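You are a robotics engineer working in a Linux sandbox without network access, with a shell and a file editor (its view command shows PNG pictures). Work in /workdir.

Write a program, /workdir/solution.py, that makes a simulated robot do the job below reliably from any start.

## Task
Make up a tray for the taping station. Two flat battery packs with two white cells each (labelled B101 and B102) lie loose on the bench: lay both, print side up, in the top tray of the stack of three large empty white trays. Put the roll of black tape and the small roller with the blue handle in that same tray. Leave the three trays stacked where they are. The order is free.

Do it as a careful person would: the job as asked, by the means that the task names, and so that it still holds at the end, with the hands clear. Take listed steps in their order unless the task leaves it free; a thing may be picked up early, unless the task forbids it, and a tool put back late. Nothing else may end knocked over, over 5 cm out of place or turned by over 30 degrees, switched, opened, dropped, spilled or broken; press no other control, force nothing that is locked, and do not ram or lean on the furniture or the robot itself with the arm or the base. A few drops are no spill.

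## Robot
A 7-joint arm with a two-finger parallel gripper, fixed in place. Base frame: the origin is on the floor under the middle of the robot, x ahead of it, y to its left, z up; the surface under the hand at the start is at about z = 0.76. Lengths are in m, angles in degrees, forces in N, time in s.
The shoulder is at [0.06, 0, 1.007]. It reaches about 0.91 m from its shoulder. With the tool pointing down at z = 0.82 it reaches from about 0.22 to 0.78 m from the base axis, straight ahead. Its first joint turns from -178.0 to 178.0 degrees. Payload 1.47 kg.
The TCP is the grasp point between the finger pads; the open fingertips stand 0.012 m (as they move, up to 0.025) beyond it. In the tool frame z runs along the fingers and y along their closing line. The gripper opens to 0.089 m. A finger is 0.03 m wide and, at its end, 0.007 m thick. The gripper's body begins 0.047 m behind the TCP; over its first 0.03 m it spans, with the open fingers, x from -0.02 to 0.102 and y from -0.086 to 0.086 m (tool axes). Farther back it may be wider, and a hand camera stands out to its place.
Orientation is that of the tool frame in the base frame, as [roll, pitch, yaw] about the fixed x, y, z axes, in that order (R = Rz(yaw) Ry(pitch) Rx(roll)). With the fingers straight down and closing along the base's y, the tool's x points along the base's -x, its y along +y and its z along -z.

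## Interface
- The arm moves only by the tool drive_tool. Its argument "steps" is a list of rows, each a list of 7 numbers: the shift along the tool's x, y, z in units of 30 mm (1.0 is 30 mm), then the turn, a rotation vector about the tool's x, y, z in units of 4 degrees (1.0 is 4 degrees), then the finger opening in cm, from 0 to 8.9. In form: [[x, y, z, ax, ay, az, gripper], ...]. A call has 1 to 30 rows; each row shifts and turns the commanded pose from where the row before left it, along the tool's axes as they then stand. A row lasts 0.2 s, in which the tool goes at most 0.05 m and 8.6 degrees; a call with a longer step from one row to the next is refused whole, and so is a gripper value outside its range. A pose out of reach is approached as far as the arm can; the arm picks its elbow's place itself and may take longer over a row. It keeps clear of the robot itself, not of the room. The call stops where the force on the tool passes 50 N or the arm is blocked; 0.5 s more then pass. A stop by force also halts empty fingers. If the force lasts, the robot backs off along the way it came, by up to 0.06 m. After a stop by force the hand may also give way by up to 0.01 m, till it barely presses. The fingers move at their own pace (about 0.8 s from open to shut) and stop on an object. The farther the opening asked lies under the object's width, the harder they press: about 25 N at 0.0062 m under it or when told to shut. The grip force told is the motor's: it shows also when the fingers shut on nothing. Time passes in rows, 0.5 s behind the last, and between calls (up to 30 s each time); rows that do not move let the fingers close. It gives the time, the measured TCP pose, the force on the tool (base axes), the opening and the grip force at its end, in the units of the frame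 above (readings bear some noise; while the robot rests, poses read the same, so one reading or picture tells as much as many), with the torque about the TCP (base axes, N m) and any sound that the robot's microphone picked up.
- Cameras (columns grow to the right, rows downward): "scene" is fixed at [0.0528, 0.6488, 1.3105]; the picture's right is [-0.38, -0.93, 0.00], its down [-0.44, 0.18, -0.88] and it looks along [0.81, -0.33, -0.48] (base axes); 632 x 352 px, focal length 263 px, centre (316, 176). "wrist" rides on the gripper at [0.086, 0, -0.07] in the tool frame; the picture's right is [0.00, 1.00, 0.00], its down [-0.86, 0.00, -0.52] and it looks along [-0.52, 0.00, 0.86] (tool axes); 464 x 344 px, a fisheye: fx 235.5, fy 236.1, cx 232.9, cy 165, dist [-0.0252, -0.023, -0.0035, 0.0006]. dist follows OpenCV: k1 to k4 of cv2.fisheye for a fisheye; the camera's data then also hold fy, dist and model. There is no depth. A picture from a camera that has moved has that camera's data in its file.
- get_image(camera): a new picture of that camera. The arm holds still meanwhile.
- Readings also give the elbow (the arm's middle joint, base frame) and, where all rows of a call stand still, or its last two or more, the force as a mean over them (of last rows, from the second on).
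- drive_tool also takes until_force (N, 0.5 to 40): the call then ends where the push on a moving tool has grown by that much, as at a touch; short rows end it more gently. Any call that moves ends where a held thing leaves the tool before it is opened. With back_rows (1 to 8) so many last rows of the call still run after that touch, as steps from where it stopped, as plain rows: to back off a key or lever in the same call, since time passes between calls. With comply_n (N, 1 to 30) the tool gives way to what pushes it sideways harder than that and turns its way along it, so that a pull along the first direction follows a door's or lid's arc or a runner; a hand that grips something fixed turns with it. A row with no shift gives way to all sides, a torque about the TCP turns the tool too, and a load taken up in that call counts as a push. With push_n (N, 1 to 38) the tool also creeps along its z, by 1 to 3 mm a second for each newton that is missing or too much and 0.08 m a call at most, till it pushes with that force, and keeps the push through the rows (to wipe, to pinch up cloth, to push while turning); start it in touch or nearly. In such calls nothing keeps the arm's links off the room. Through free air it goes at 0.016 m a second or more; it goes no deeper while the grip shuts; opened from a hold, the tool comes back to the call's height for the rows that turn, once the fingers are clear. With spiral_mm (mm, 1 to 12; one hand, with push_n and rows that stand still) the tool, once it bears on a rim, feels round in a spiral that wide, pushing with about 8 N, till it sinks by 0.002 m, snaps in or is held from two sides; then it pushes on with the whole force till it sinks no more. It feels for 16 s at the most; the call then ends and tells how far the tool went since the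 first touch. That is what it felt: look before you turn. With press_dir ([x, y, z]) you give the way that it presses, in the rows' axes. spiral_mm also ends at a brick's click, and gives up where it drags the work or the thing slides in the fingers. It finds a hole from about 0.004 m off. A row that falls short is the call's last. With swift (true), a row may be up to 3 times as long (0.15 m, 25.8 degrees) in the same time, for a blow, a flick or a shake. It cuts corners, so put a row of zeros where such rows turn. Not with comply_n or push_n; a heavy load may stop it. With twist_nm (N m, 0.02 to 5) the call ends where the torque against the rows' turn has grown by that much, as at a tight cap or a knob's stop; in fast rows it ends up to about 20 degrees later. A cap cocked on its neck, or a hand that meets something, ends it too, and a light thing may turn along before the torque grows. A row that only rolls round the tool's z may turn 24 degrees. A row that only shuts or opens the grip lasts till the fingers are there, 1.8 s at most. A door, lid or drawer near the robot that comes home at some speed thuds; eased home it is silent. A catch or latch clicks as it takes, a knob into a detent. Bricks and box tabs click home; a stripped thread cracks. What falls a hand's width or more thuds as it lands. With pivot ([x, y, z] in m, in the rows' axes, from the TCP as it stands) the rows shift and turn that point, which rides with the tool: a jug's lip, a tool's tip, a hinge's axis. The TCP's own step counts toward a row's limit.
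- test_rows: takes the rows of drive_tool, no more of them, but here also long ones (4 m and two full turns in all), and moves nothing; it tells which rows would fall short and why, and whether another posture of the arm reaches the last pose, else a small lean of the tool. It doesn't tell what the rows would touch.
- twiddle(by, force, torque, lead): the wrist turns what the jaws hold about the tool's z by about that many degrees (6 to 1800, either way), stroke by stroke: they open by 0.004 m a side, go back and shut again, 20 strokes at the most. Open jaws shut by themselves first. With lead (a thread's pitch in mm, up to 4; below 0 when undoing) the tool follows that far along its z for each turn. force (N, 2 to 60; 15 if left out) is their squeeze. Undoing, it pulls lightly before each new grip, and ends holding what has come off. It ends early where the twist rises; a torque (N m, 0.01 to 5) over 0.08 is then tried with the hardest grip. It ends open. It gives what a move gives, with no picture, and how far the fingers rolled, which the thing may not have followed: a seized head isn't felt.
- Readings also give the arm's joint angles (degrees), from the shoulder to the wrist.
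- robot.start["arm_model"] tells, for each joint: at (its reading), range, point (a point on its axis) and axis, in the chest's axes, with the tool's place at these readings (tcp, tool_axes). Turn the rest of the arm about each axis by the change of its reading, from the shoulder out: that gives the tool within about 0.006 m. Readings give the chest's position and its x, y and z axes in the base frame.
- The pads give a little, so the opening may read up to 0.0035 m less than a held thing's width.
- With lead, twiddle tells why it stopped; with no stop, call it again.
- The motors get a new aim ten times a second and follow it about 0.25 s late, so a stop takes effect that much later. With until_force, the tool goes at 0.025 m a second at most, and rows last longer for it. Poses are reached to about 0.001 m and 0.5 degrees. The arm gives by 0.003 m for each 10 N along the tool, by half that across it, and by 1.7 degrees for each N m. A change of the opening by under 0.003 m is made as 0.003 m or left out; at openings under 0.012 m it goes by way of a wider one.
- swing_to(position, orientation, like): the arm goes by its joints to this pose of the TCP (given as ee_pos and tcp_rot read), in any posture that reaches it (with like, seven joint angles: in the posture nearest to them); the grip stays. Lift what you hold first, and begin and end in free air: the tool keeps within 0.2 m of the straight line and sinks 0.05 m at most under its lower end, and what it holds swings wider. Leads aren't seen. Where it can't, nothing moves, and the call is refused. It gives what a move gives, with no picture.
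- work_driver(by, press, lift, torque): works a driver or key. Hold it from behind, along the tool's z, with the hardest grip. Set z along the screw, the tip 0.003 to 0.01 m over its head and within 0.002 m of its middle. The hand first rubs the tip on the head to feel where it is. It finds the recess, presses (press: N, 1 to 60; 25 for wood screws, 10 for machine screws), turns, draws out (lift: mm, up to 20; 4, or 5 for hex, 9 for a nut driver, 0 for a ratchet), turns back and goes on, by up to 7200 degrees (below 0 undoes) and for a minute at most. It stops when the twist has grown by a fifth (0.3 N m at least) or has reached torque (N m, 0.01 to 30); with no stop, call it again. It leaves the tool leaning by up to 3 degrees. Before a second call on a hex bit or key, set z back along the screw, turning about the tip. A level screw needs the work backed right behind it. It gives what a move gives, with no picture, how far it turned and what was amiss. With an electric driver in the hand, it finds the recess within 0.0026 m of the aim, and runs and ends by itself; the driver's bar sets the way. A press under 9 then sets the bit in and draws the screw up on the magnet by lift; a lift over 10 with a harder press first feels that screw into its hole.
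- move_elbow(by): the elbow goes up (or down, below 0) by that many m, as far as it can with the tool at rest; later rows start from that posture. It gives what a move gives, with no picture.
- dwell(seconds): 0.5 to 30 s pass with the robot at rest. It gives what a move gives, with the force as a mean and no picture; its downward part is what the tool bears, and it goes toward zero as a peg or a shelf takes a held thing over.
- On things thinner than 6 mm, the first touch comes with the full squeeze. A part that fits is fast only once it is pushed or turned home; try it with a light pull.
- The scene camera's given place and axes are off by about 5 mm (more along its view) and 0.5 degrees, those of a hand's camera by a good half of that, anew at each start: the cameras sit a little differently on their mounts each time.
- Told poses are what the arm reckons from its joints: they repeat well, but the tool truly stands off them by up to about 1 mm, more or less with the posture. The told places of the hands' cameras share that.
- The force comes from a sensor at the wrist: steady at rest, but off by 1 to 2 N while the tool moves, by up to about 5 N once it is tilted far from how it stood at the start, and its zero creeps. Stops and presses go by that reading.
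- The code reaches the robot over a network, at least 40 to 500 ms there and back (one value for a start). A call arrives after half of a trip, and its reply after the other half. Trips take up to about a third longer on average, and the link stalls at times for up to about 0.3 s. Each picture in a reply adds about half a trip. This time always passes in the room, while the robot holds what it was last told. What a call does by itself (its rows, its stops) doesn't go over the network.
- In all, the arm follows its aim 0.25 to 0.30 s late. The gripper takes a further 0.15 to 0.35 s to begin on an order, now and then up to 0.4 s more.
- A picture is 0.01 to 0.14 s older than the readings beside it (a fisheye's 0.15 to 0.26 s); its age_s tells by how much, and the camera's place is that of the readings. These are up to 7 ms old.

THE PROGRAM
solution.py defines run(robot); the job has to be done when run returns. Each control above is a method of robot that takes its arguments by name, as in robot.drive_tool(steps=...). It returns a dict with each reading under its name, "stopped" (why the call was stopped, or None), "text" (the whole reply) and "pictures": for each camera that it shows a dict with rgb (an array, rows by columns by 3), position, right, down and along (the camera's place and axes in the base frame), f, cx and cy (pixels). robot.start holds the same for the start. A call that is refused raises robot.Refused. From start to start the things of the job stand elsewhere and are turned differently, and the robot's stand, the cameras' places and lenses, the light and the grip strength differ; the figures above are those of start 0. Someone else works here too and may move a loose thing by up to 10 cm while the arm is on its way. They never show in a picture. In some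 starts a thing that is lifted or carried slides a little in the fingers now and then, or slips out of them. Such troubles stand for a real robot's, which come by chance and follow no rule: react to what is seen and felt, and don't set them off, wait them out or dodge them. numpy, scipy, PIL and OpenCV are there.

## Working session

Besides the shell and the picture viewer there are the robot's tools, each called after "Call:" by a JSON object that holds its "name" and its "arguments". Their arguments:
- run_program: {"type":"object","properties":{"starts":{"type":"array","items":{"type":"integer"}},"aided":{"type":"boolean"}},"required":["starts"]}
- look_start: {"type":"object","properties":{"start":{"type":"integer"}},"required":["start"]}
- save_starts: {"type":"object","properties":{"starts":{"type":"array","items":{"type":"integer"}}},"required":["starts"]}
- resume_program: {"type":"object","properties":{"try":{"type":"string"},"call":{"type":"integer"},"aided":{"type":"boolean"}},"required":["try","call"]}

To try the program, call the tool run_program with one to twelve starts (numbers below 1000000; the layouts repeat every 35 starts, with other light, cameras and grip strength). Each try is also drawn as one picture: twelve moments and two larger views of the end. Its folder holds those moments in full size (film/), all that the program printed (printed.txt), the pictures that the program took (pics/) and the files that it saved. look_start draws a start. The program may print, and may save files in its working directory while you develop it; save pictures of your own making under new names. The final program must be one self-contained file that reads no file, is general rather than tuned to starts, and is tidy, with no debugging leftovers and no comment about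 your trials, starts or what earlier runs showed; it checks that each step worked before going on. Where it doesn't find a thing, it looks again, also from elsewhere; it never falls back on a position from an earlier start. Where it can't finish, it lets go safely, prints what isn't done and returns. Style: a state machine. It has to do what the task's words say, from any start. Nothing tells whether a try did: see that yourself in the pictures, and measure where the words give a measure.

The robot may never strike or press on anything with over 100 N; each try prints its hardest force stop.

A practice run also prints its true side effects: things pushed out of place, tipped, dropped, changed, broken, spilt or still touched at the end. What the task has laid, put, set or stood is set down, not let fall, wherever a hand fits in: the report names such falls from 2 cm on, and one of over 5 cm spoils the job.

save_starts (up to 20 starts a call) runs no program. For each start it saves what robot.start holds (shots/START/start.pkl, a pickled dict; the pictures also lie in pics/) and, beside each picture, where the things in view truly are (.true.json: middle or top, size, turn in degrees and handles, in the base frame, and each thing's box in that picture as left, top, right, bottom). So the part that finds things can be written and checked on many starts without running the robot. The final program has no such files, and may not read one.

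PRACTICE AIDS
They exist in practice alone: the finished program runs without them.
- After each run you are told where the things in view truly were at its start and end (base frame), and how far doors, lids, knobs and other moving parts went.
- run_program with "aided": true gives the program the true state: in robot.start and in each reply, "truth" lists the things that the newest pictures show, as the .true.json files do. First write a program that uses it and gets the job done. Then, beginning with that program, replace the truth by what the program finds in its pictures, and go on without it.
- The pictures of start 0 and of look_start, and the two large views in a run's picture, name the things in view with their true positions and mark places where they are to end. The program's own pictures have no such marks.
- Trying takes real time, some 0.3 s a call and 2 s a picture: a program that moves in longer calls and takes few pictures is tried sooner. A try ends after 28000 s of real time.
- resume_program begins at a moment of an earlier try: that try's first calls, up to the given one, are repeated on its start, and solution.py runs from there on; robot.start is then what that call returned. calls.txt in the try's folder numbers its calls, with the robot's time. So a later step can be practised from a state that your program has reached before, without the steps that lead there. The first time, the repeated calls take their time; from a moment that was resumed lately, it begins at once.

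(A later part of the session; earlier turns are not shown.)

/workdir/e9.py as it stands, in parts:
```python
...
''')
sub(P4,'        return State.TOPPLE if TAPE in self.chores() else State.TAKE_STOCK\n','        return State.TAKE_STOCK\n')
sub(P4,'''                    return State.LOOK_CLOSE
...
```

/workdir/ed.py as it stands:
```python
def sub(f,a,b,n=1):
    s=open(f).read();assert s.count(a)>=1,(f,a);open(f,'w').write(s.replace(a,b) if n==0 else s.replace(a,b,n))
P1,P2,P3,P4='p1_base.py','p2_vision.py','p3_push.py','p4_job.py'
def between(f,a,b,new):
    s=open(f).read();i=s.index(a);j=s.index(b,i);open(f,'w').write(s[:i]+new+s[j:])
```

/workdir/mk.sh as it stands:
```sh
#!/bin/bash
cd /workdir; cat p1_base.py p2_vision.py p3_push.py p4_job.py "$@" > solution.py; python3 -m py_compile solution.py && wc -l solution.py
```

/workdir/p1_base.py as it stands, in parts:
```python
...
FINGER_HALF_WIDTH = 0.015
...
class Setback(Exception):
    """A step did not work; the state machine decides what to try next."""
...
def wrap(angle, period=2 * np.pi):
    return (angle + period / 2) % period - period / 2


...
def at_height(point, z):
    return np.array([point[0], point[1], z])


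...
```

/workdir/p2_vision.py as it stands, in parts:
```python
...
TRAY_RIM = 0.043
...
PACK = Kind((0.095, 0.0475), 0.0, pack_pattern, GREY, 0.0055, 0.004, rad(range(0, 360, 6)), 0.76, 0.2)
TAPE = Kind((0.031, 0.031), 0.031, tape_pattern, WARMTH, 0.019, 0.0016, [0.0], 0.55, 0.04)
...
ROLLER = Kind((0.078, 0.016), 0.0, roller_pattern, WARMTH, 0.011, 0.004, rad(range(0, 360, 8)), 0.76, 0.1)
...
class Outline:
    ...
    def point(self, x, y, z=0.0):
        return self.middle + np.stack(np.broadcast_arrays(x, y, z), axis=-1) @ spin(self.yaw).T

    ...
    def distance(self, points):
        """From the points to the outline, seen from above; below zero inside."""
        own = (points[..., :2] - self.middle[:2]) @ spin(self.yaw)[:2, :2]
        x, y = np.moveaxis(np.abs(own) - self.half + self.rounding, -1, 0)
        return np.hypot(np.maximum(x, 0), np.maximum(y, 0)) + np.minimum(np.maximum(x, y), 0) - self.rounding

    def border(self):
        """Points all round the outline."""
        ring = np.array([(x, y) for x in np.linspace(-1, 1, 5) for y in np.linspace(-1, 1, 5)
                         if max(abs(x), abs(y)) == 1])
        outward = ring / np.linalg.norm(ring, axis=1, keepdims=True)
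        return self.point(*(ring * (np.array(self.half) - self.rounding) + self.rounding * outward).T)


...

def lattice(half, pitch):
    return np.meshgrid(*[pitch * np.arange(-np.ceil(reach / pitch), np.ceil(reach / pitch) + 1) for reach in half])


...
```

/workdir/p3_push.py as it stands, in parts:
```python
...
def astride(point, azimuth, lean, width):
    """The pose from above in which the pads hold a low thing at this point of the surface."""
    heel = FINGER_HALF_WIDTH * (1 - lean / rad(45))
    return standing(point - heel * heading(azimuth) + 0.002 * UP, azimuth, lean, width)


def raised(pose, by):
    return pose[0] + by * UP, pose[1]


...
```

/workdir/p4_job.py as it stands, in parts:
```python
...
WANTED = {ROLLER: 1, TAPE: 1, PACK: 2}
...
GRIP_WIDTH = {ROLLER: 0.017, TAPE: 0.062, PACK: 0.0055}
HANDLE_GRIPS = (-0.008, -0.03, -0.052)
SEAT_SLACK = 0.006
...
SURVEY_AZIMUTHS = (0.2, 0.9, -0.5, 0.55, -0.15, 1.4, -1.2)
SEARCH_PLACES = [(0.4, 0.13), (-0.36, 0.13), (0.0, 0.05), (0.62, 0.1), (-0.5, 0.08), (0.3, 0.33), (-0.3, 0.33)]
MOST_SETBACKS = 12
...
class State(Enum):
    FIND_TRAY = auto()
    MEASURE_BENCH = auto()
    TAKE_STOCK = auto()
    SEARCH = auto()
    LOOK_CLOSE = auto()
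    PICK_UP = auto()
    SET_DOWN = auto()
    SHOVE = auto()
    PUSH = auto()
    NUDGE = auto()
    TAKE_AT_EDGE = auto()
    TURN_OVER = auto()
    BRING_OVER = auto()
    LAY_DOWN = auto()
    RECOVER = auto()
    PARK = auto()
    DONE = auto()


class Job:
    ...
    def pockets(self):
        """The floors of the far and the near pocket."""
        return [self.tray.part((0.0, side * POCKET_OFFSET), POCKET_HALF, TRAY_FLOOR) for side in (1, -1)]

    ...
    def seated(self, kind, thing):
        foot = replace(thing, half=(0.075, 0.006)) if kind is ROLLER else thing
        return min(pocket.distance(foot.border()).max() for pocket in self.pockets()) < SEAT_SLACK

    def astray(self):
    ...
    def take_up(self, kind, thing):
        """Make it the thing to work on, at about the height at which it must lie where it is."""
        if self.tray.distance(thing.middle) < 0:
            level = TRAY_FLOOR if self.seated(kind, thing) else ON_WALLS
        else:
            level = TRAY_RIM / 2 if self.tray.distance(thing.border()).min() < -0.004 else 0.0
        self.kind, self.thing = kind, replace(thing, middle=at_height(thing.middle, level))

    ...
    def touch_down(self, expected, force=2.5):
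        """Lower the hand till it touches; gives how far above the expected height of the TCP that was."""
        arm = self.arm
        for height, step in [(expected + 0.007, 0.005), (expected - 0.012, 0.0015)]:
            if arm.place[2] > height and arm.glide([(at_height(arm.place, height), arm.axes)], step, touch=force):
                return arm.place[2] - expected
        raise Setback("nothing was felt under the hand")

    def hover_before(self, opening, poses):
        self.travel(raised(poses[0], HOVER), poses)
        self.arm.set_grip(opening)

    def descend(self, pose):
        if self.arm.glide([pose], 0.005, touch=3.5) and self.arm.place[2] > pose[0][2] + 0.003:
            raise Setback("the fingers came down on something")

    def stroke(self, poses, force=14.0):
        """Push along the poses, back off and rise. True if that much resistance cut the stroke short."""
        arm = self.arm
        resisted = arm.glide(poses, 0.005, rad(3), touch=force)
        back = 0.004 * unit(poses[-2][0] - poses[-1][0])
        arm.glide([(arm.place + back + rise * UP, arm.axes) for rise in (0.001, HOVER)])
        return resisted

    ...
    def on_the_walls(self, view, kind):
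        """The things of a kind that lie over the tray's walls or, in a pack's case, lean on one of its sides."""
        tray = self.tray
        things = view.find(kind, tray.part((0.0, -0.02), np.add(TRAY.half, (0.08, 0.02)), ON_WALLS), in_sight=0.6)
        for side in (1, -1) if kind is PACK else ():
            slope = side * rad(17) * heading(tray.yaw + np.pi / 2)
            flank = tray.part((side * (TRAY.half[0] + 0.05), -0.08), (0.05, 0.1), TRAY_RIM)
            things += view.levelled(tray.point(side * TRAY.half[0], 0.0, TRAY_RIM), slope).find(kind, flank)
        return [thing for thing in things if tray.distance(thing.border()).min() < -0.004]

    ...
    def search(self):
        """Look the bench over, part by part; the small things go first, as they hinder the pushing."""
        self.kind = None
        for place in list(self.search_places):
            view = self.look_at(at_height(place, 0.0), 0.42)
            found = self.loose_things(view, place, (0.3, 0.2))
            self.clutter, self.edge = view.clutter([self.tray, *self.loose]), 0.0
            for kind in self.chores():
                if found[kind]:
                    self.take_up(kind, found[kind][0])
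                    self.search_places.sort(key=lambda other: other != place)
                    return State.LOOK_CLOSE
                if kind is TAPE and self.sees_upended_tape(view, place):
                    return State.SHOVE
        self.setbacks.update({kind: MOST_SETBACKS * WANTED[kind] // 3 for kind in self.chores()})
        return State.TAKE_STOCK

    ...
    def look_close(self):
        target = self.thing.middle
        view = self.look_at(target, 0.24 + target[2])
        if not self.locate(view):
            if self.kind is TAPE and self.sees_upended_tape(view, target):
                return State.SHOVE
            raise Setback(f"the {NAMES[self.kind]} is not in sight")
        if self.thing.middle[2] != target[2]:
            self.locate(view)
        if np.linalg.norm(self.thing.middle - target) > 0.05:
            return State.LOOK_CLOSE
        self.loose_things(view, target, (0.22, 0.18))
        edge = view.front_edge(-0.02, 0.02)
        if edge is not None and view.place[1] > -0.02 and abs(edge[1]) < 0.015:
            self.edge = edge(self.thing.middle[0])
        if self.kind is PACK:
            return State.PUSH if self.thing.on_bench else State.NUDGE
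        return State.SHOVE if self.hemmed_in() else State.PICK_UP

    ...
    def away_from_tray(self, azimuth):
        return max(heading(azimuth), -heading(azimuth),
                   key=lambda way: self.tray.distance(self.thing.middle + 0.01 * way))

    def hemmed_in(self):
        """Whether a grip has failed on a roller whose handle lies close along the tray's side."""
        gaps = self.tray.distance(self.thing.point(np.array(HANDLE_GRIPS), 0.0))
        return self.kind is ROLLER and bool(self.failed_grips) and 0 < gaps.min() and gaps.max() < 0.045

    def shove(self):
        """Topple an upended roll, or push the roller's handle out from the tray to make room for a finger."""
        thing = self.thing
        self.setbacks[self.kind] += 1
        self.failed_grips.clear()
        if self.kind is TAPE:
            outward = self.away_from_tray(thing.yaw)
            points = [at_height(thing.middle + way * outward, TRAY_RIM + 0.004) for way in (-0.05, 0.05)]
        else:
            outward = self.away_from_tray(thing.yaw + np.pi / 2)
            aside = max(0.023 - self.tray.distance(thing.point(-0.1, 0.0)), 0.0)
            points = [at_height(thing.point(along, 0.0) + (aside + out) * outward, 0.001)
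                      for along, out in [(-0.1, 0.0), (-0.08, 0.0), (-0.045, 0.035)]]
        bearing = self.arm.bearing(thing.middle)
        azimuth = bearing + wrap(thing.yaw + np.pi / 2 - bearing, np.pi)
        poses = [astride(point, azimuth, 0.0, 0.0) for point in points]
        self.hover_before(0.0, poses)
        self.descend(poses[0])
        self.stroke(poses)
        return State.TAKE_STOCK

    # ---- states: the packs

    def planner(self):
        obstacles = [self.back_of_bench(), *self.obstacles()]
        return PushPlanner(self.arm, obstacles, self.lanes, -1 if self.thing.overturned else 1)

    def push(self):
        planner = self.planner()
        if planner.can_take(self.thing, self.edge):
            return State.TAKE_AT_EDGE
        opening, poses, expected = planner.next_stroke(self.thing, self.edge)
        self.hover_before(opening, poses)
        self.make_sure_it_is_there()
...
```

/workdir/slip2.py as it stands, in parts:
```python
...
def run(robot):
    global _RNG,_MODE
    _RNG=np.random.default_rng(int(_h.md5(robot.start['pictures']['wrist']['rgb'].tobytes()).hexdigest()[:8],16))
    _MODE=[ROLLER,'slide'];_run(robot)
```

View /workdir/v/a.png

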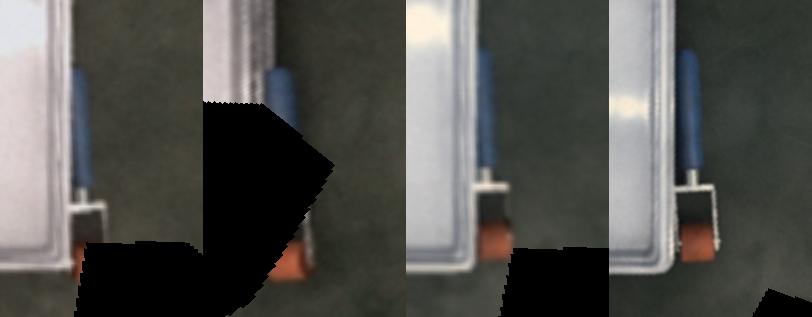

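```bash
cd /workdir && cat ed.py && cat > e_.py <<'EOF'
from ed import *
sub(P4,'''SEARCH_PLACES = [(0.4, 0.13), (-0.36, 0.13), (0.0, 0.05), (0.62, 0.1), (-0.5, 0.08), (0.3, 0.33), (-0.3, 0.33)]''',
'''SEARCH_PLACES = [(0.4, 0.13), (-0.36, 0.13), (0.0, 0.05), (0.19, 0.13), (-0.19, 0.13),
                 (0.62, 0.1), (-0.5, 0.08), (0.3, 0.33), (-0.3, 0.33)]''')
sub(P4,'''        foot = replace(thing, half=(0.075, 0.006)) if kind is ROLLER else thing
        return min(pocket.distance(foot.border()).max() for pocket in self.pockets()) < SEAT_SLACK
''','''        return min(pocket.distance(footprint(kind, thing)).max() for pocket in self.pockets()) < SEAT_SLACK

    def over_tray(self, kind, thing):
        return self.tray.distance(footprint(kind, thing)).min() < -0.004
''')
sub(P4,'''TRAY_RIM / 2 if self.tray.distance(thing.border()).min() < -0.004 else 0.0''','''TRAY_RIM / 2 if self.over_tray(kind, thing) else 0.0''')
sub(P4,'''if tray.distance(thing.border()).min() < -0.004]''','''if self.over_tray(kind, thing)]''')
sub(P4,'max(0.023 - self.tray','max(0.019 - self.tray')
sub(P2,'''def lattice(half, pitch):''','''def footprint(kind, thing):
    """Points round the part that a thing rests on."""
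    return (replace(thing, half=(0.075, 0.006)) if kind is ROLLER else thing).border()


def lattice(half, pitch):''')
EOF
python3 e_.py && ./mk.sh dbg.py slip2.py; grep -n -A12 "SHOVE" runs/032_start38/log.txt | head -60
```

```text
def sub(f,a,b,n=1):
    s=open(f).read();assert s.count(a)>=1,(f,a);open(f,'w').write(s.replace(a,b) if n==0 else s.replace(a,b,n))
P1,P2,P3,P4='p1_base.py','p2_vision.py','p3_push.py','p4_job.py'
def between(f,a,b,new):
    s=open(f).read();i=s.index(a);j=s.index(b,i);open(f,'w').write(s[:i]+new+s[j:])
1680 solution.py
26:[41 71s] SHOVE
27-[46 85s] TAKE_STOCK
28-[49 90s]   seen (0,262,-0d)
29-[49 90s]   true tray(1,261,-0d z34 t0) tape(-240,132,-103d z9 t0) roller(156,146,-87d z9 t0)
30-[51 92s]   seen (155,150,-87d)
31-[51 92s]   true roller(156,146,-87d z9 t0)
32-[51 92s] PICK_UP
33-[55 102s]   SETBACK the fingers did not get the roller [-24.0, 24.0, 3.0, 114.0, 11.0, 29.0, -34.0] [0.1551, 0.1563, 0.0732]
34-[55 102s] RECOVER
35-[57 105s] TAKE_STOCK
36-[60 109s]   seen (0,262,-0d)
37-[60 109s]   true tray(1,261,-0d z34 t0) tape(-240,132,-103d z9 t0) roller(156,146,-87d z9 t0)
38-[62 112s]   seen (157,151,-86d)
--
40:[62 112s] SHOVE
41-[67 125s] TAKE_STOCK
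42-[70 130s]   seen (-0,262,-0d)
43-[70 130s]   true tray(1,261,-0d z34 t0) tape(-240,132,-103d z9 t0) roller(156,146,-87d z9 t0)
44-[72 133s]   seen (156,152,-87d)
45-[72 133s]   true roller(156,146,-87d z9 t0)
46-[72 133s] PICK_UP
47-[77 143s]   SETBACK the fingers did not get the roller [-24.0, 24.0, 3.0, 114.0, 10.0, 30.0, -33.0] [0.1557, 0.1576, 0.0732]
48-[77 143s] RECOVER
49-[79 146s] TAKE_STOCK
50-[82 149s]   seen (0,262,-0d)
51-[82 149s]   true tray(1,261,-0d z34 t0) tape(-240,132,-103d z9 t0) roller(156,146,-87d z9 t0)
52-[84 152s]   seen (156,151,-86d)
--
54:[84 152s] SHOVE
55-[89 166s] TAKE_STOCK
56-[92 170s]   seen (-0,262,-0d)
57-[92 170s]   true tray(1,261,-0d z34 t0) tape(-240,132,-103d z9 t0) roller(156,146,-87d z9 t0)
58-[94 173s]   seen (156,151,-86d)
59-[94 173s]   true roller(156,146,-87d z9 t0)
60-[94 173s] PICK_UP
61-[96 175s]   SETBACK the roller is no longer where it was seen [-24.0, 17.0, 2.0, 111.0, 9.0, 39.0, -32.0] [0.1559, 0.157, 0.1432]
62-[96 175s] RECOVER
63-[96 175s] TAKE_STOCK
64-[98 178s]   seen (1,262,-0d)
65-[98 178s]   true tray(1,261,-0d z34 t0) tape(-240,132,-103d z9 t0) roller(156,146,-87d z9 t0)
66-[100 181s]   seen (155,152,-86d)
--
68:[100 181s] SHOVE
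69-[105 195s] TAKE_STOCK
70-[108 200s]   seen (-0,262,-0d) roller(144,156,-86d)
71-[108 200s]   true tray(1,261,-0d z34 t0) tape(-240,132,-103d z9 t0) roller(156,146,-87d z9 t0)
72-[108 200s] SEARCH
73-[110 203s]   loose (505,128,101d) clutter (435,353,90d)[0.07 0.12]
74-[112 204s]   seen (507,126,101d)
75-[112 204s]   true pack(505,125,101d z3 t0)
76-[112 204s]   stroke 14 10
77-[116 214s]   early 0.0001
78-[119 227s]   want (440,94,150d) lean 45 open 0.0
79-[122 230s]   seen (441,86,142d)
80-[122 230s]   true pack(439,85,142d z3 t0)
```

Call:
{"name": "run_program", "arguments": {"starts": [37,38], "aided": true}}

```text
start 37: the program ran to its end; ended at 823 s after 415 calls; force stops 0; side effects: none; picture: runs/033_start37/film.png
truly, at the start (base frame, m): plain battery pack middle [0.543, 0.39, 0.763], turned 81.0 degrees; large tray middle [0.715, -0.045, 0.794], turned -90.0 degrees; plain battery pack middle [0.589, -0.505, 0.763], turned -147.0 degrees; insulating tape middle [0.671, 0.318, 0.769], turned -68.0 degrees; tape roller middle [0.529, -0.303, 0.769], turned 118.0 degrees; roller wheel middle [0.499, -0.245, 0.772], turned to -0.0 degrees (shut 0.0, open 360.0); laid tape strip middle [0.566, -0.566, 0.766], turned -147.0 degrees
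truly, at the end (base frame, m): plain battery pack middle [0.662, -0.02, 0.792], turned 90.0 degrees; large tray middle [0.715, -0.045, 0.794], turned -90.0 degrees; plain battery pack middle [0.848, -0.022, 0.792], turned 90.0 degrees; insulating tape middle [0.759, 0.001, 0.798], turned -95.0 degrees; tape roller middle [0.62, -0.143, 0.798], turned 179.0 degrees; laid tape strip middle [0.622, 0.032, 0.795], turned 90.0 degrees; roller wheel middle [0.555, -0.142, 0.801], turned to 241.3 degrees (shut 0.0, open 360.0); large battery tray middle [0.715, -0.045, 0.781], turned -90.0 degrees; large battery tray middle [0.715, -0.045, 0.768], turned -90.0 degrees; lead of pack b one zero one middle [0.785, 0.053, 0.792], turned to 1.7 degrees (shut 0.0, open 90.0); laid tape strip middle [0.808, 0.031, 0.795], turned 90.0 degrees; tape strip middle [0.732, -0.222, 0.761], turned -89.0 degrees; tape strip middle [0.75, -0.221, 0.761], turned -89.0 degrees; tape strip middle [0.768, -0.221, 0.761], turned -89.0 degrees; tape strip middle [0.786, -0.22, 0.761], turned -89.0 degrees; tape strip middle [0.804, -0.22, 0.761], turned -89.0 degrees
truly, parts that move: roller wheel turns from 0 (shut) to 360 (open) degrees: -0 at the start, -55.2 to 241.3 on the way, 241.3 at the end; lead of pack b one zero one turns from 0 (shut) to 90 (open) degrees: -0.9 at the start, -2.6 to 2.4 on the way, 1.7 at the end; right margin of the tape sheet turns from 0 (shut) to 90 (open) degrees: -0 at the start, -0 to -0 on the way, -0 at the end; left margin of the tape sheet turns from 0 (shut) to 90 (open) degrees: -0 at the start, -0 to -0 on the way, -0 at the end; probe clamp lever turns from -3 (shut) to 80 (open) degrees: 80 at the start, 80 to 80 on the way, 80 at the end; lead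 of pack b one zero two turns from 0 (shut) to 90 (open) degrees: -0.9 at the start, -3.1 to -0.8 on the way, -1.2 at the end; lead of pack b one zero seven turns from 0 (shut) to 90 (open) degrees: -0.4 at the start, -0.4 to -0.4 on the way, -0.4 at the end; left margin of the part-used tape sheet turns from 0 (shut) to 90 (open) degrees: -0 at the start, -0 to -0 on the way, -0 at the end
PICK_UP: the fingers did not get the roller
SET_DOWN: forced
BRING_OVER: the pack has slid in the fingers
PICK_UP: the fingers did not get the roller
PICK_UP: the fingers did not get the roller
PICK_UP: the fingers did not get the roller
PICK_UP: the fingers came down on something
The tray is made up.

start 38: the program ran to its end; ended at 880 s after 471 calls; force stops 0; side effects: none; picture: runs/033_start38/film.png
truly, at the start (base frame, m): plain battery pack middle [0.531, 0.371, 0.763], turned -170.0 degrees; large tray middle [0.715, -0.045, 0.794], turned -90.0 degrees; plain battery pack middle [0.579, -0.549, 0.763], turned 11.0 degrees; insulating tape middle [0.586, 0.196, 0.769], turned 167.0 degrees; tape roller middle [0.632, -0.39, 0.769], turned -90.0 degrees; tape strip middle [0.732, -0.222, 0.761], turned -89.0 degrees; large battery tray middle [0.715, -0.045, 0.781], turned -90.0 degrees; tape strip middle [0.734, -0.292, 0.761], turned -89.0 degrees; tape strip middle [0.75, -0.221, 0.761], turned -89.0 degrees; large battery tray middle [0.715, -0.045, 0.768], turned -90.0 degrees; tape strip middle [0.752, -0.292, 0.761], turned -89.0 degrees; tape strip middle [0.768, -0.221, 0.761], turned -89.0 degrees; roller wheel middle [0.632, -0.455, 0.773], turned to -0.3 degrees (shut 0.0, open 360.0); tape strip middle [0.77, -0.291,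 0.761], turned -89.0 degrees; tape strip middle [0.786, -0.22, 0.761], turned -89.0 degrees; tape strip middle [0.788, -0.291, 0.761], turned -89.0 degrees
truly, at the end (base frame, m): plain battery pack middle [0.662, -0.02, 0.792], turned 90.0 degrees; large tray middle [0.715, -0.044, 0.794], turned -90.0 degrees; plain battery pack middle [0.85, -0.019, 0.792], turned 90.0 degrees; insulating tape middle [0.761, 0.002, 0.798], turned 147.0 degrees; tape roller middle [0.803, -0.144, 0.798], turned -1.0 degrees; laid tape strip middle [0.623, 0.032, 0.795], turned 90.0 degrees; large battery tray middle [0.715, -0.044, 0.781], turned -90.0 degrees; large battery tray middle [0.715, -0.044, 0.768], turned -90.0 degrees; lead of pack b one zero one middle [0.787, 0.055, 0.791], turned to -1.2 degrees (shut 0.0, open 90.0); laid tape strip middle [0.81, 0.033, 0.795], turned 90.0 degrees; tape strip middle [0.735, -0.223, 0.761], turned -89.0 degrees; roller wheel middle [0.868, -0.145, 0.801], turned to 945.1 degrees (shut 0.0, open 360.0); tape strip middle [0.753, -0.222, 0.761], turned -89.0 degrees; tape strip middle [0.771, -0.222, 0.761], turned -89.0 degrees; tape strip middle [0.789, -0.222, 0.761], turned -89.0 degrees; tape strip middle [0.807, -0.221, 0.761], turned -89.0 degrees
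truly, parts that move: roller wheel turns from 0 (shut) to 360 (open) degrees: -0.3 at the start, -13.8 to 945.1 on the way, 945.1 at the end; lead of pack b one zero two turns from 0 (shut) to 90 (open) degrees: -0.9 at the start, -2.7 to -0.9 on the way, -1.2 at the end; right margin of the tape sheet turns from 0 (shut) to 90 (open) degrees: -0 at the start, -0 to -0 on the way, -0 at the end; lead of pack b one zero one turns from 0 (shut) to 90 (open) degrees: -1.2 at the start, -2.7 to 2.4 on the way, -1.2 at the end; left margin of the tape sheet turns from 0 (shut) to 90 (open) degrees: -0 at the start, -0.1 to 0.2 on the way, 0.2 at the end; probe clamp lever turns from -3 (shut) to 80 (open) degrees: 80 at the start, 80 to 80 on the way, 80 at the end; tester start button slides from 0 (shut) to 4 (open) mm: -0 at the start, -0 to -0 on the way, -0 at the end; tester mode dial turns from 0 (shut) to 90 (open) degrees: 0 at the start, 0 to 0 on the way, 0 at the end
SET_DOWN: forced
PICK_UP: the fingers did not get the roller
PICK_UP: the fingers did not get the roller
PICK_UP: the fingers did not get the roller
PICK_UP: the fingers did not get the roller
PICK_UP: the fingers did not get the roller
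BRING_OVER: the pack has slid in the fingers
The tray is made up.
```

```bash
cd /workdir && for s in 37 38; do echo == $s; grep -n "roller\|SHOVE\|PICK_UP\|SEARCH\|loose" runs/033_start$s/log.txt | cut -c1-190 | head -70; done
```

```text
== 37
4:[8 11s] SEARCH
5:[10 15s]   loose (257,77,-152d) (459,136,-58d) clutter (436,353,90d)[0.07 0.12]
7:[12 18s]   true roller(260,76,-152d z9 t0)
8:[12 18s] PICK_UP
9:[17 29s]   SETBACK the fingers did not get the roller [-27.0, 26.0, -5.0, 119.0, -15.0, 23.0, 43.0] [0.2633, 0.0787, 0.0302]
13:[22 39s]   true tray(2,263,-0d z34 t0) roller(243,115,-111d z9 t0)
14:[22 39s] SEARCH
15:[24 42s]   loose (241,116,-113d) (459,136,-58d) clutter (436,353,90d)[0.07 0.12]
17:[26 45s]   true roller(243,115,-111d z9 t0)
18:[26 45s] PICK_UP
25:[48 88s]   true tray(2,263,-0d z34 t0) roller(158,131,-85d z9 t0)
26:[48 88s] SEARCH
27:[50 91s]   loose (458,136,-58d) clutter (436,353,90d)[0.07 0.12]
66:[141 280s]   true tray(2,263,-0d z34 t0) pack(291,181,-172d z3 t0) roller(157,131,-88d z9 t0)
67:[141 280s] SEARCH
68:[143 283s]   loose (290,185,-173d) clutter (436,353,90d)[0.07 0.12]
97:[213 425s]   true tray(2,263,-0d z34 t0) pack(-20,395,180d z32 t0) roller(157,131,-88d z9 t0)
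98:[213 425s] SEARCH
99:[218 434s]   loose (-362,219,1d) (-434,94,170d) clutter (-279,348,90d)[0.04 0.04] (-813,130,6d)[0.16 0.11]
102:[220 437s] PICK_UP
108:[233 464s]   true tray(2,263,-0d z34 t0) pack(-20,396,180d z32 t0) tape(-44,306,-5d z38 t0) roller(157,131,-88d z9 t0)
109:[233 464s] SEARCH
110:[235 468s]   loose (-435,94,170d) clutter (-280,348,90d)[0.04 0.05] (-817,129,6d)[0.15 0.11]
132:[288 576s]   true pack(-23,210,180d z32 t0) tray(2,263,-0d z34 t0) pack(-20,396,180d z32 t0) tape(-44,306,-5d z38 t0) roller(157,131,-88d z9 t0)
133:[288 576s] SEARCH
134:[297 588s]   loose (157,133,-89d) clutter (-311,348,90d)[0.04 0.04]
136:[299 591s]   true roller(157,131,-88d z9 t0)
137:[299 591s] PICK_UP
138:[304 602s]   SETBACK the fingers did not get the roller [-22.0, 28.0, 1.0, 103.0, -1.0, 49.0, -22.0] [0.1562, 0.1391, 0.0702]
142:[309 611s]   true pack(-23,210,180d z32 t0) tray(2,263,-0d z34 t0) pack(-20,396,180d z32 t0) tape(-44,306,-5d z38 t0) roller(157,131,-88d z9 t0)
143:[309 611s] SEARCH
144:[311 614s]   loose (156,132,-89d) clutter (-313,348,90d)[0.04 0.05]
146:[313 617s]   true roller(157,131,-88d z9 t0)
147:[313 617s] SHOVE
150:[321 637s]   true pack(-23,210,180d z32 t0) tray(2,263,-0d z34 t0) pack(-20,396,180d z32 t0) tape(-44,306,-5d z38 t0) roller(158,120,-91d z9 t0)
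151:[321 637s] SEARCH
152:[323 640s]   loose (157,122,-92d) clutter (-314,348,90d)[0.04 0.04]
154:[325 642s]   true roller(158,120,-91d z9 t0)
155:[325 642s] PICK_UP
156:[330 653s]   SETBACK the fingers did not get the roller [-22.0, 26.0, 0.0, 106.0, -0.0, 48.0, -20.0] [0.1574, 0.1276, 0.0702]
160:[335 662s]   true pack(-23,210,180d z32 t0) tray(2,263,-0d z34 t0) pack(-20,396,180d z32 t0) tape(-44,306,-5d z38 t0) roller(158,120,-91d z9 t0)
161:[335 662s] SEARCH
162:[337 665s]   loose (157,121,-92d) clutter (-313,348,90d)[0.04 0.04]
164:[339 667s]   true roller(158,120,-91d z9 t0)
165:[339 667s] SHOVE
168:[347 687s]   true pack(-23,210,180d z32 t0) tray(2,263,-0d z34 t0) pack(-20,396,180d z32 t0) tape(-44,306,-5d z38 t0) roller(159,100,-96d z9 t0)
169:[347 687s] SEARCH
170:[349 690s]   loose (158,101,-97d) clutter (-313,348,90d)[0.04 0.05]
172:[351 693s]   true roller(159,100,-96d z9 t0)
173:[351 693s] PICK_UP
174:[356 705s]   SETBACK the fingers did not get the roller [-21.0, 30.0, 0.0, 99.0, -0.0, 50.0, -14.0] [0.1641, 0.1509, 0.0702]
178:[361 713s]   true pack(-23,210,180d z32 t0) tray(2,263,-0d z34 t0) pack(-20,396,180d z32 t0) tape(-44,306,-5d z38 t0) roller(159,100,-96d z9 t0)
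179:[361 713s] SEARCH
180:[363 716s]   loose (157,100,-97d) clutter (-315,348,90d)[0.04 0.04]
182:[365 718s]   true roller(159,100,-96d z9 t0)
183:[365 718s] SHOVE
186:[373 738s]   true pack(-23,210,180d z32 t0) tray(2,263,-0d z34 t0) pack(-20,396,180d z32 t0) tape(-44,306,-5d z38 t0) roller(159,73,-103d z9 t0)
187:[373 738s] SEARCH
188:[375 742s]   loose (157,74,-103d) clutter (-314,348,90d)[0.04 0.05]
190:[377 745s]   true roller(159,73,-103d z9 t0)
191:[377 745s] PICK_UP
196:[385 760s]   true pack(-23,210,180d z32 t0) tray(2,263,-0d z34 t0) pack(-20,396,180d z32 t0) tape(-44,307,-5d z38 t0) roller(159,73,-103d z9 t0)
197:[385 760s] SEARCH
198:[387 763s]   loose (157,74,-103d) clutter (-313,348,90d)[0.04 0.05]
200:[389 766s]   true roller(159,73,-103d z9 t0)
201:[389 766s] SHOVE
204:[397 786s]   true pack(-23,210,180d z32 t0) tray(2,263,-0d z34 t0) pack(-20,396,180d z32 t0) tape(-44,307,-5d z38 t0) roller(153,44,-115d z9 t9)
205:[397 786s] SEARCH
206:[399 790s]   loose (153,45,-115d) clutter (-313,348,90d)[0.04 0.05]
208:[401 792s]   true roller(153,44,-115d z9 t9)
== 38
4:[7 9s] SEARCH
5:[9 13s]   loose (348,180,0d) (507,127,101d) clutter (440,342,90d)[0.06 0.12]
7:[11 15s]   true roller(347,179,-0d z9 t1)
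8:[11 15s] PICK_UP
15:[33 57s]   true tray(2,263,-0d z34 t0) tape(-239,134,-103d z9 t0) roller(155,166,88d z9 t0)
17:[35 60s]   true roller(155,166,88d z9 t0)
18:[35 60s] PICK_UP
19:[40 70s]   SETBACK the fingers did not get the roller [-22.0, 23.0, 1.0, 115.0, 8.0, 28.0, -25.0] [0.1554, 0.1573, 0.0732]
23:[45 76s]   true tray(2,263,-0d z34 t0) tape(-239,134,-103d z9 t0) roller(155,166,88d z9 t0)
25:[47 79s]   true roller(155,166,88d z9 t0)
26:[47 79s] SHOVE
29:[55 97s]   true tray(2,263,-0d z34 t0) tape(-239,134,-103d z9 t0) roller(156,176,90d z9 t0)
31:[57 100s]   true roller(156,176,90d z9 t0)
32:[57 100s] PICK_UP
33:[62 110s]   SETBACK the fingers did not get the roller [-21.0, 24.0, 0.0, 112.0, 10.0, 29.0, -28.0] [0.1569, 0.166, 0.0732]
37:[67 118s]   true tray(2,263,-0d z34 t0) tape(-239,134,-103d z9 t0) roller(156,176,90d z9 t0)
39:[69 120s]   true roller(156,176,90d z9 t0)
40:[69 120s] SHOVE
43:[77 139s]   true tray(2,263,-0d z34 t0) tape(-239,134,-103d z9 t0) roller(159,192,92d z9 t0)
44:[77 139s] SEARCH
45:[79 142s]   loose (158,198,96d) (504,128,101d) clutter (437,353,90d)[0.07 0.11]
47:[81 144s]   true roller(159,192,92d z9 t0)
48:[81 144s] PICK_UP
49:[86 155s]   SETBACK the fingers did not get the roller [-22.0, 28.0, 2.0, 108.0, 10.0, 31.0, -30.0] [0.1604, 0.1846, 0.0732]
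53:[91 161s]   true tray(2,263,-0d z34 t0) tape(-239,134,-103d z9 t0) roller(159,192,92d z9 t0)
54:[91 161s] SEARCH
55:[93 165s]   loose (158,196,96d) (504,128,101d) clutter (437,342,90d)[0.06 0.12]
57:[95 168s]   true roller(159,192,92d z9 t0)
58:[95 168s] SHOVE
61:[103 187s]   true tray(2,263,-0d z34 t0) tape(-239,134,-103d z9 t0) roller(162,218,95d z9 t0)
62:[103 187s] SEARCH
63:[105 191s]   loose (160,223,98d) (506,128,101d) clutter (436,354,89d)[0.07 0.12]
65:[107 193s]   true roller(162,218,95d z9 t0)
66:[107 193s] PICK_UP
67:[112 204s]   SETBACK the fingers did not get the roller [-24.0, 25.0, 3.0, 111.0, 10.0, 31.0, -35.0] [0.1658, 0.1662, 0.0732]
71:[117 212s]   true tray(2,263,-0d z34 t0) tape(-239,134,-103d z9 t0) roller(162,218,95d z9 t0)
72:[117 212s] SEARCH
73:[119 215s]   loose (162,221,98d) (507,127,101d) clutter (439,353,90d)[0.07 0.12]
75:[121 217s]   true roller(162,218,95d z9 t0)
76:[121 217s] SHOVE
79:[129 235s]   true tray(2,263,-0d z34 t0) tape(-239,134,-103d z9 t0) roller(164,243,96d z9 t1)
80:[129 235s] SEARCH
81:[131 238s]   loose (161,248,99d) (505,129,101d) clutter (438,355,90d)[0.06 0.12]
83:[133 240s]   true roller(164,243,96d z9 t1)
84:[133 240s] PICK_UP
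85:[138 250s]   SETBACK the fingers did not get the roller [-24.0, 29.0, 2.0, 104.0, 11.0, 34.0, -37.0] [0.168, 0.1916, 0.0732]
89:[143 256s]   true tray(2,263,-0d z34 t0) tape(-239,134,-103d z9 t0) roller(164,243,96d z9 t1)
90:[143 256s] SEARCH
91:[145 259s]   loose (163,248,99d) (506,129,101d) clutter (439,355,90d)[0.06 0.12]
93:[147 261s]   true roller(164,243,96d z9 t1)
94:[147 261s] SHOVE
97:[155 279s]   true tray(2,263,-0d z34 t0) tape(-239,134,-103d z9 t0) roller(175,284,105d z10 t1)
98:[155 279s] SEARCH
99:[157 282s]   loose (172,288,107d) (505,128,101d) clutter (437,353,90d)[0.07 0.11]
101:[159 284s]   true roller(175,284,105d z10 t1)
102:[159 284s] PICK_UP
107:[173 310s]   seen (-1,262,0d) roller(99,352,88d)
108:[173 310s]   true tray(1,263,-0d z34 t0) tape(-239,134,-103d z9 t0) roller(101,350,89d z38 t0)
109:[173 310s] SEARCH
110:[175 313s]   loose (504,129,101d) clutter (436,355,90d)[0.06 0.11]
143:[255 465s]   seen (-2,262,0d) roller(99,352,88d)
144:[255 465s]   true tray(1,263,-0d z34 t0) tape(-239,134,-103d z9 t0) roller(101,350,89d z38 t0)
145:[255 465s] SEARCH
146:[257 468s]   loose (326,181,-175d) clutter (438,355,90d)[0.06 0.12]
196:[375 696s]   seen (-1,263,0d) roller(99,352,88d) battery pack(-25,397,180d)
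197:[375 696s]   true tray(1,263,-0d z34 t0) pack(-24,398,180d z32 t0) tape(-239,134,-103d z9 t0) roller(101,350,89d z38 t0)
198:[375 696s] SEARCH
199:[380 704s]   loose (-244,133,0d) (-419,78,-80d) clutter (-284,345,90d)[0.04 0.04] (-817,130,90d)[0.11 0.14]
202:[382 705s] PICK_UP
207:[395 730s]   seen (-2,262,0d) roller(99,352,88d) roll of tape(-46,309,0d) battery pack(-25,397,180d)
```

```bash
cd /workdir && cat > e_.py <<'EOF'
from ed import *
between(P4,'    def hemmed_in(self):','    # ---- states: the packs','''    def hemmed_in(self):
        """Whether the roller's handle lies too close along the tray's side for a finger."""
        gaps = self.tray.distance(self.thing.point(np.array(HANDLE_GRIPS), 0.0))
        return self.kind is ROLLER and 0 < gaps.min() and gaps.max() < (0.045 if self.failed_grips else 0.025)

    def sweep_poses(self, points):
        """Poses of the upright, shut hand, with its fingertips at the points and set crosswise to the thing."""
        bearing = self.arm.bearing(self.thing.middle)
        azimuth = bearing + wrap(self.thing.yaw + np.pi / 2 - bearing, np.pi)
        return [astride(point, azimuth, 0.0, 0.0) for point in points]

    def topple(self):
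        """Tip an upended roll over, away from the tray."""
        self.setbacks[TAPE] += 1
        outward = self.away_from_tray(self.thing.yaw)
        poses = self.sweep_poses([at_height(self.thing.middle + way * outward, TRAY_RIM + 0.004)
                                  for way in (-0.05, 0.05)])
        self.hover_before(0.0, poses)
        self.descend(poses[0])
        self.stroke(poses)
        return State.TAKE_STOCK

    def draw_out(self):
        """Press lightly on the roller's handle and draw it out from the tray."""
        self.setbacks[ROLLER] += 1
        self.failed_grips.clear()
        outward = self.away_from_tray(self.thing.yaw + np.pi / 2)
        top = at_height(self.thing.point(-0.045, 0.0), GRIP_WIDTH[ROLLER])
        aside = max(FINGER_HALF_WIDTH + 0.006 - self.tray.distance(top), 0.0)
        poses = self.sweep_poses([top + (aside + way) * outward for way in (0.0, 0.045)])
        self.hover_before(0.0, poses)
        level = self.touch_down(poses[0][0][2])
        if level > 0.006:
            raise Setback("the fingers came down on something")
        self.stroke([raised(pose, level - 0.001) for pose in poses])
        return State.TAKE_STOCK

''')
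sub(P4,'    SHOVE = auto()\n','    TOPPLE = auto()\n    DRAW_OUT = auto()\n')
sub(P4,'State.SHOVE if self.hemmed_in()','State.DRAW_OUT if self.hemmed_in()')
sub(P4,'State.SHOVE','State.TOPPLE',0)
sub('slip2.py',"_MODE=[ROLLER,'slide']","_MODE=[ROLLER]")
EOF
python3 e_.py && cat >> slip2.py <<'EOF'
WANTED[PACK]=0
EOF
./mk.sh dbg.py slip2.py
```

```text
1693 solution.py
```

Call:
{"name": "run_program", "arguments": {"starts": [37,38], "aided": true}}

```text
start 37: the program ran to its end; ended at 244 s after 126 calls; force stops 0; side effects: none; picture: runs/034_start37/film.png
truly, at the start (base frame, m): plain battery pack middle [0.543, 0.39, 0.763], turned 81.0 degrees; large tray middle [0.715, -0.045, 0.794], turned -90.0 degrees; plain battery pack middle [0.589, -0.505, 0.763], turned -147.0 degrees; insulating tape middle [0.671, 0.318, 0.769], turned -68.0 degrees; tape roller middle [0.529, -0.303, 0.769], turned 118.0 degrees; roller wheel middle [0.499, -0.245, 0.772], turned to -0.0 degrees (shut 0.0, open 360.0); laid tape strip middle [0.566, -0.566, 0.766], turned -147.0 degrees
truly, at the end (base frame, m): plain battery pack middle [0.543, 0.39, 0.763], turned 81.0 degrees; large tray middle [0.715, -0.045, 0.794], turned -90.0 degrees; plain battery pack middle [0.589, -0.505, 0.763], turned -147.0 degrees; insulating tape middle [0.758, -0.12, 0.798], turned -95.0 degrees; tape roller middle [0.62, -0.143, 0.801], turned -180.0 degrees; roller wheel middle [0.555, -0.143, 0.801], turned to -0.7 degrees (shut 0.0, open 360.0); large battery tray middle [0.715, -0.045, 0.781], turned -90.0 degrees; large battery tray middle [0.715, -0.045, 0.768], turned -90.0 degrees; tape strip middle [0.732, -0.222, 0.761], turned -89.0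 degrees; tape strip middle [0.75, -0.221, 0.761], turned -89.0 degrees; tape strip middle [0.768, -0.221, 0.761], turned -89.0 degrees; tape strip middle [0.786, -0.22, 0.761], turned -89.0 degrees; tape strip middle [0.804, -0.22, 0.761], turned -89.0 degrees; tape strip middle [0.822, -0.219, 0.761], turned -89.0 degrees; tape strip middle [0.734, -0.292, 0.761], turned -89.0 degrees
truly, parts that move: roller wheel turns from 0 (shut) to 360 (open) degrees: -0 at the start, -2.6 to 0.3 on the way, -0.7 at the end; lead of pack b one zero one turns from 0 (shut) to 90 (open) degrees: -0.9 at the start, -0.9 to -0.9 on the way, -0.9 at the end; right margin of the tape sheet turns from 0 (shut) to 90 (open) degrees: -0 at the start, -0 to -0 on the way, -0 at the end; left margin of the tape sheet turns from 0 (shut) to 90 (open) degrees: -0 at the start, -0 to -0 on the way, -0 at the end; lead of pack b one zero two turns from 0 (shut) to 90 (open) degrees: -0.9 at the start, -0.9 to -0.9 on the way, -0.9 at the end; lead of pack b one zero seven turns from 0 (shut) to 90 (open) degrees: -0.4 at the start, -0.4 to -0.4 on the way, -0.4 at the end; left margin of the part-used tape sheet turns from 0 (shut) to 90 (open) degrees: -0 at the start, -0 to -0 on the way, -0 at the end
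SET_DOWN: forced
PICK_UP: the roller is no longer where it was seen
The tray is made up.

start 38: the program ran to its end; ended at 268 s after 141 calls; force stops 0; side effects: none; picture: runs/034_start38/film.png
truly, at the start (base frame, m): plain battery pack middle [0.531, 0.371, 0.763], turned -170.0 degrees; large tray middle [0.715, -0.045, 0.794], turned -90.0 degrees; plain battery pack middle [0.579, -0.549, 0.763], turned 11.0 degrees; insulating tape middle [0.586, 0.196, 0.769], turned 167.0 degrees; tape roller middle [0.632, -0.39, 0.769], turned -90.0 degrees; tape strip middle [0.732, -0.222, 0.761], turned -89.0 degrees; large battery tray middle [0.715, -0.045, 0.781], turned -90.0 degrees; tape strip middle [0.734, -0.292, 0.761], turned -89.0 degrees; tape strip middle [0.75, -0.221, 0.761], turned -89.0 degrees; large battery tray middle [0.715, -0.045, 0.768], turned -90.0 degrees; tape strip middle [0.752, -0.292, 0.761], turned -89.0 degrees; tape strip middle [0.768, -0.221, 0.761], turned -89.0 degrees; roller wheel middle [0.632, -0.455, 0.773], turned to -0.3 degrees (shut 0.0, open 360.0); tape strip middle [0.77, -0.291, 0.761], turned -89.0 degrees; tape strip middle [0.786, -0.22, 0.761], turned -89.0 degrees; tape strip middle [0.788, -0.291, 0.761], turned -89.0 degrees
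truly, at the end (base frame, m): plain battery pack middle [0.531, 0.371, 0.763], turned -170.0 degrees; large tray middle [0.715, -0.046, 0.794], turned -90.0 degrees; plain battery pack middle [0.579, -0.549, 0.763], turned 11.0 degrees; insulating tape middle [0.754, -0.12, 0.798], turned 147.0 degrees; tape roller middle [0.597, -0.199, 0.769], turned -178.0 degrees; large battery tray middle [0.715, -0.046, 0.781], turned -90.0 degrees; large battery tray middle [0.715, -0.046, 0.768], turned -90.0 degrees; roller wheel middle [0.532, -0.201, 0.772], turned to -5.4 degrees (shut 0.0, open 360.0); tape strip middle [0.732, -0.222, 0.761], turned -89.0 degrees; tape strip middle [0.75, -0.221, 0.761], turned -89.0 degrees; tape strip middle [0.768, -0.221, 0.761], turned -89.0 degrees; tape strip middle [0.786, -0.22, 0.761], turned -89.0 degrees; tape strip middle [0.804, -0.22, 0.761], turned -89.0 degrees; tape strip middle [0.822, -0.219, 0.761], turned -89.0 degrees; tape strip middle [0.734, -0.292, 0.761], turned -89.0 degrees
truly, parts that move: roller wheel turns from 0 (shut) to 360 (open) degrees: -0.3 at the start, -15.2 to -0.3 on the way, -5.4 at the end; lead of pack b one zero two turns from 0 (shut) to 90 (open) degrees: -0.9 at the start, -0.9 to -0.9 on the way, -0.9 at the end; lead of pack b one zero one turns from 0 (shut) to 90 (open) degrees: -1.2 at the start, -1.2 to -1.2 on the way, -1.2 at the end; right margin of the tape sheet turns from 0 (shut) to 90 (open) degrees: -0 at the start, -0 to -0 on the way, -0 at the end; left margin of the tape sheet turns from 0 (shut) to 90 (open) degrees: -0 at the start, -0 to -0 on the way, -0 at the end; tester power switch turns from 0 (shut) to 90 (open) degrees: 0 at the start, 0 to 0 on the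 way, 0 at the end; tester mode dial turns from 0 (shut) to 90 (open) degrees: 0 at the start, 0 to 0 on the way, 0 at the end
SET_DOWN: forced
Not done: the roller does not lie flat in the tray.
```

```bash
cd /workdir && for s in 37 38; do echo == $s; grep -n "roller\|DRAW\|PICK_UP\|early\|stop" runs/034_start$s/log.txt | cut -c1-160 | head -40; done
```

```text
== 37
7:[12 19s]   true roller(260,76,-152d z9 t0)
8:[12 19s] PICK_UP
10:[20 38s]   early 0.0002
15:[34 63s]   true tray(2,263,-0d z34 t0) roller(157,131,-86d z9 t0)
20:[41 74s] PICK_UP
23:[48 94s]   early 0.0007
26:[54 104s]   true tray(2,263,-0d z34 t0) tape(77,305,-5d z38 t0) roller(157,131,-86d z9 t0)
30:[65 122s]   true roller(157,131,-86d z9 t0)
31:[65 122s] DRAW_OUT
32:[69 133s]   early -0.0012
35:[74 142s]   true tray(2,263,-0d z34 t0) tape(77,305,-5d z38 t0) roller(166,132,-85d z11 t45)
39:[78 147s]   true roller(166,132,-85d z11 t45)
40:[78 147s] DRAW_OUT
41:[82 158s]   early -0.0008
44:[87 167s]   true tray(2,263,-0d z34 t0) tape(77,305,-5d z38 t0) roller(175,133,-82d z13 t90)
48:[91 174s]   true roller(175,133,-82d z13 t90)
49:[91 174s] PICK_UP
50:[93 177s]   SETBACK the roller is no longer where it was seen [-22.0, 26.0, 0.0, 100.0, -0.0, 53.0, -32.0] [0.1749, 0.1384, 0.0972]
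54:[96 180s]   true tray(2,263,-0d z34 t0) tape(77,305,-5d z38 t0) roller(175,133,-82d z13 t90)
58:[100 186s]   true roller(175,133,-82d z13 t90)
59:[100 186s] DRAW_OUT
60:[104 197s]   early 0.0002
63:[109 206s]   true tray(2,263,-0d z34 t0) tape(77,305,-5d z38 t0) roller(196,138,-75d z12 t177)
67:[113 213s]   true roller(196,138,-75d z12 t177)
68:[113 213s] PICK_UP
71:[120 232s]   early -0.0001
73:[126 243s]   seen (1,263,-0d) roller(99,168,-89d) roll of tape(75,305,-0d)
74:[126 243s]   true tray(2,263,-0d z34 t0) tape(77,305,-5d z38 t0) roller(100,167,-90d z41 t177)
== 38
7:[11 15s]   true roller(347,179,-0d z9 t1)
8:[11 15s] PICK_UP
10:[19 32s]   early 0.0004
15:[33 58s]   true tray(2,263,-0d z34 t0) tape(-239,134,-103d z9 t0) roller(156,148,-87d z9 t0)
17:[35 61s]   true roller(156,148,-87d z9 t0)
18:[35 61s] DRAW_OUT
19:[39 71s]   early -0.001
22:[44 80s]   true tray(2,263,-0d z34 t0) tape(-239,134,-103d z9 t0) roller(156,148,-88d z9 t0)
24:[46 83s]   true roller(156,148,-88d z9 t0)
25:[46 83s] DRAW_OUT
26:[50 94s]   early -0.0011
29:[55 102s]   true tray(2,263,-0d z34 t0) tape(-239,134,-103d z9 t0) roller(155,147,-88d z9 t0)
31:[57 105s]   true roller(155,147,-88d z9 t0)
32:[57 105s] DRAW_OUT
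33:[61 115s]   early -0.0012
36:[66 124s]   true tray(2,263,-0d z34 t0) tape(-239,134,-103d z9 t0) roller(155,147,-88d z9 t0)
38:[68 127s]   true roller(155,147,-88d z9 t0)
39:[68 127s] DRAW_OUT
40:[72 137s]   early -0.0012
43:[77 146s]   true tray(2,263,-0d z34 t0) tape(-239,134,-103d z9 t0) roller(155,146,-88d z9 t0)
45:[79 149s]   true roller(155,146,-88d z9 t0)
46:[79 149s] DRAW_OUT
47:[83 159s]   early -0.0012
50:[88 168s]   true tray(2,263,-0d z34 t0) tape(-239,134,-103d z9 t0) roller(156,146,-88d z9 t0)
52:[90 170s]   true roller(156,146,-88d z9 t0)
53:[90 170s] DRAW_OUT
54:[94 181s]   early -0.0012
57:[99 190s]   true tray(2,263,-0d z34 t0) tape(-239,134,-103d z9 t0) roller(156,146,-88d z9 t0)
59:[101 192s]   true roller(156,146,-88d z9 t0)
60:[101 192s] DRAW_OUT
61:[105 203s]   early -0.001
64:[110 212s]   true tray(2,263,-0d z34 t0) tape(-239,134,-103d z9 t0) roller(156,146,-88d z9 t0)
66:[112 214s]   true roller(156,146,-88d z9 t0)
67:[112 214s] DRAW_OUT
68:[116 225s]   early -0.0011
70:[121 234s]   seen (1,263,-0d) roller(144,154,-87d)
71:[121 234s]   true tray(3,263,-0d z34 t0) tape(-239,134,-103d z9 t0) roller(156,145,-88d z9 t0)
76:[128 244s] PICK_UP
79:[135 259s]   early 0.0005
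81:[141 268s]   seen (0,263,-0d) roller(144,154,-87d) roll of tape(74,302,0d)
```

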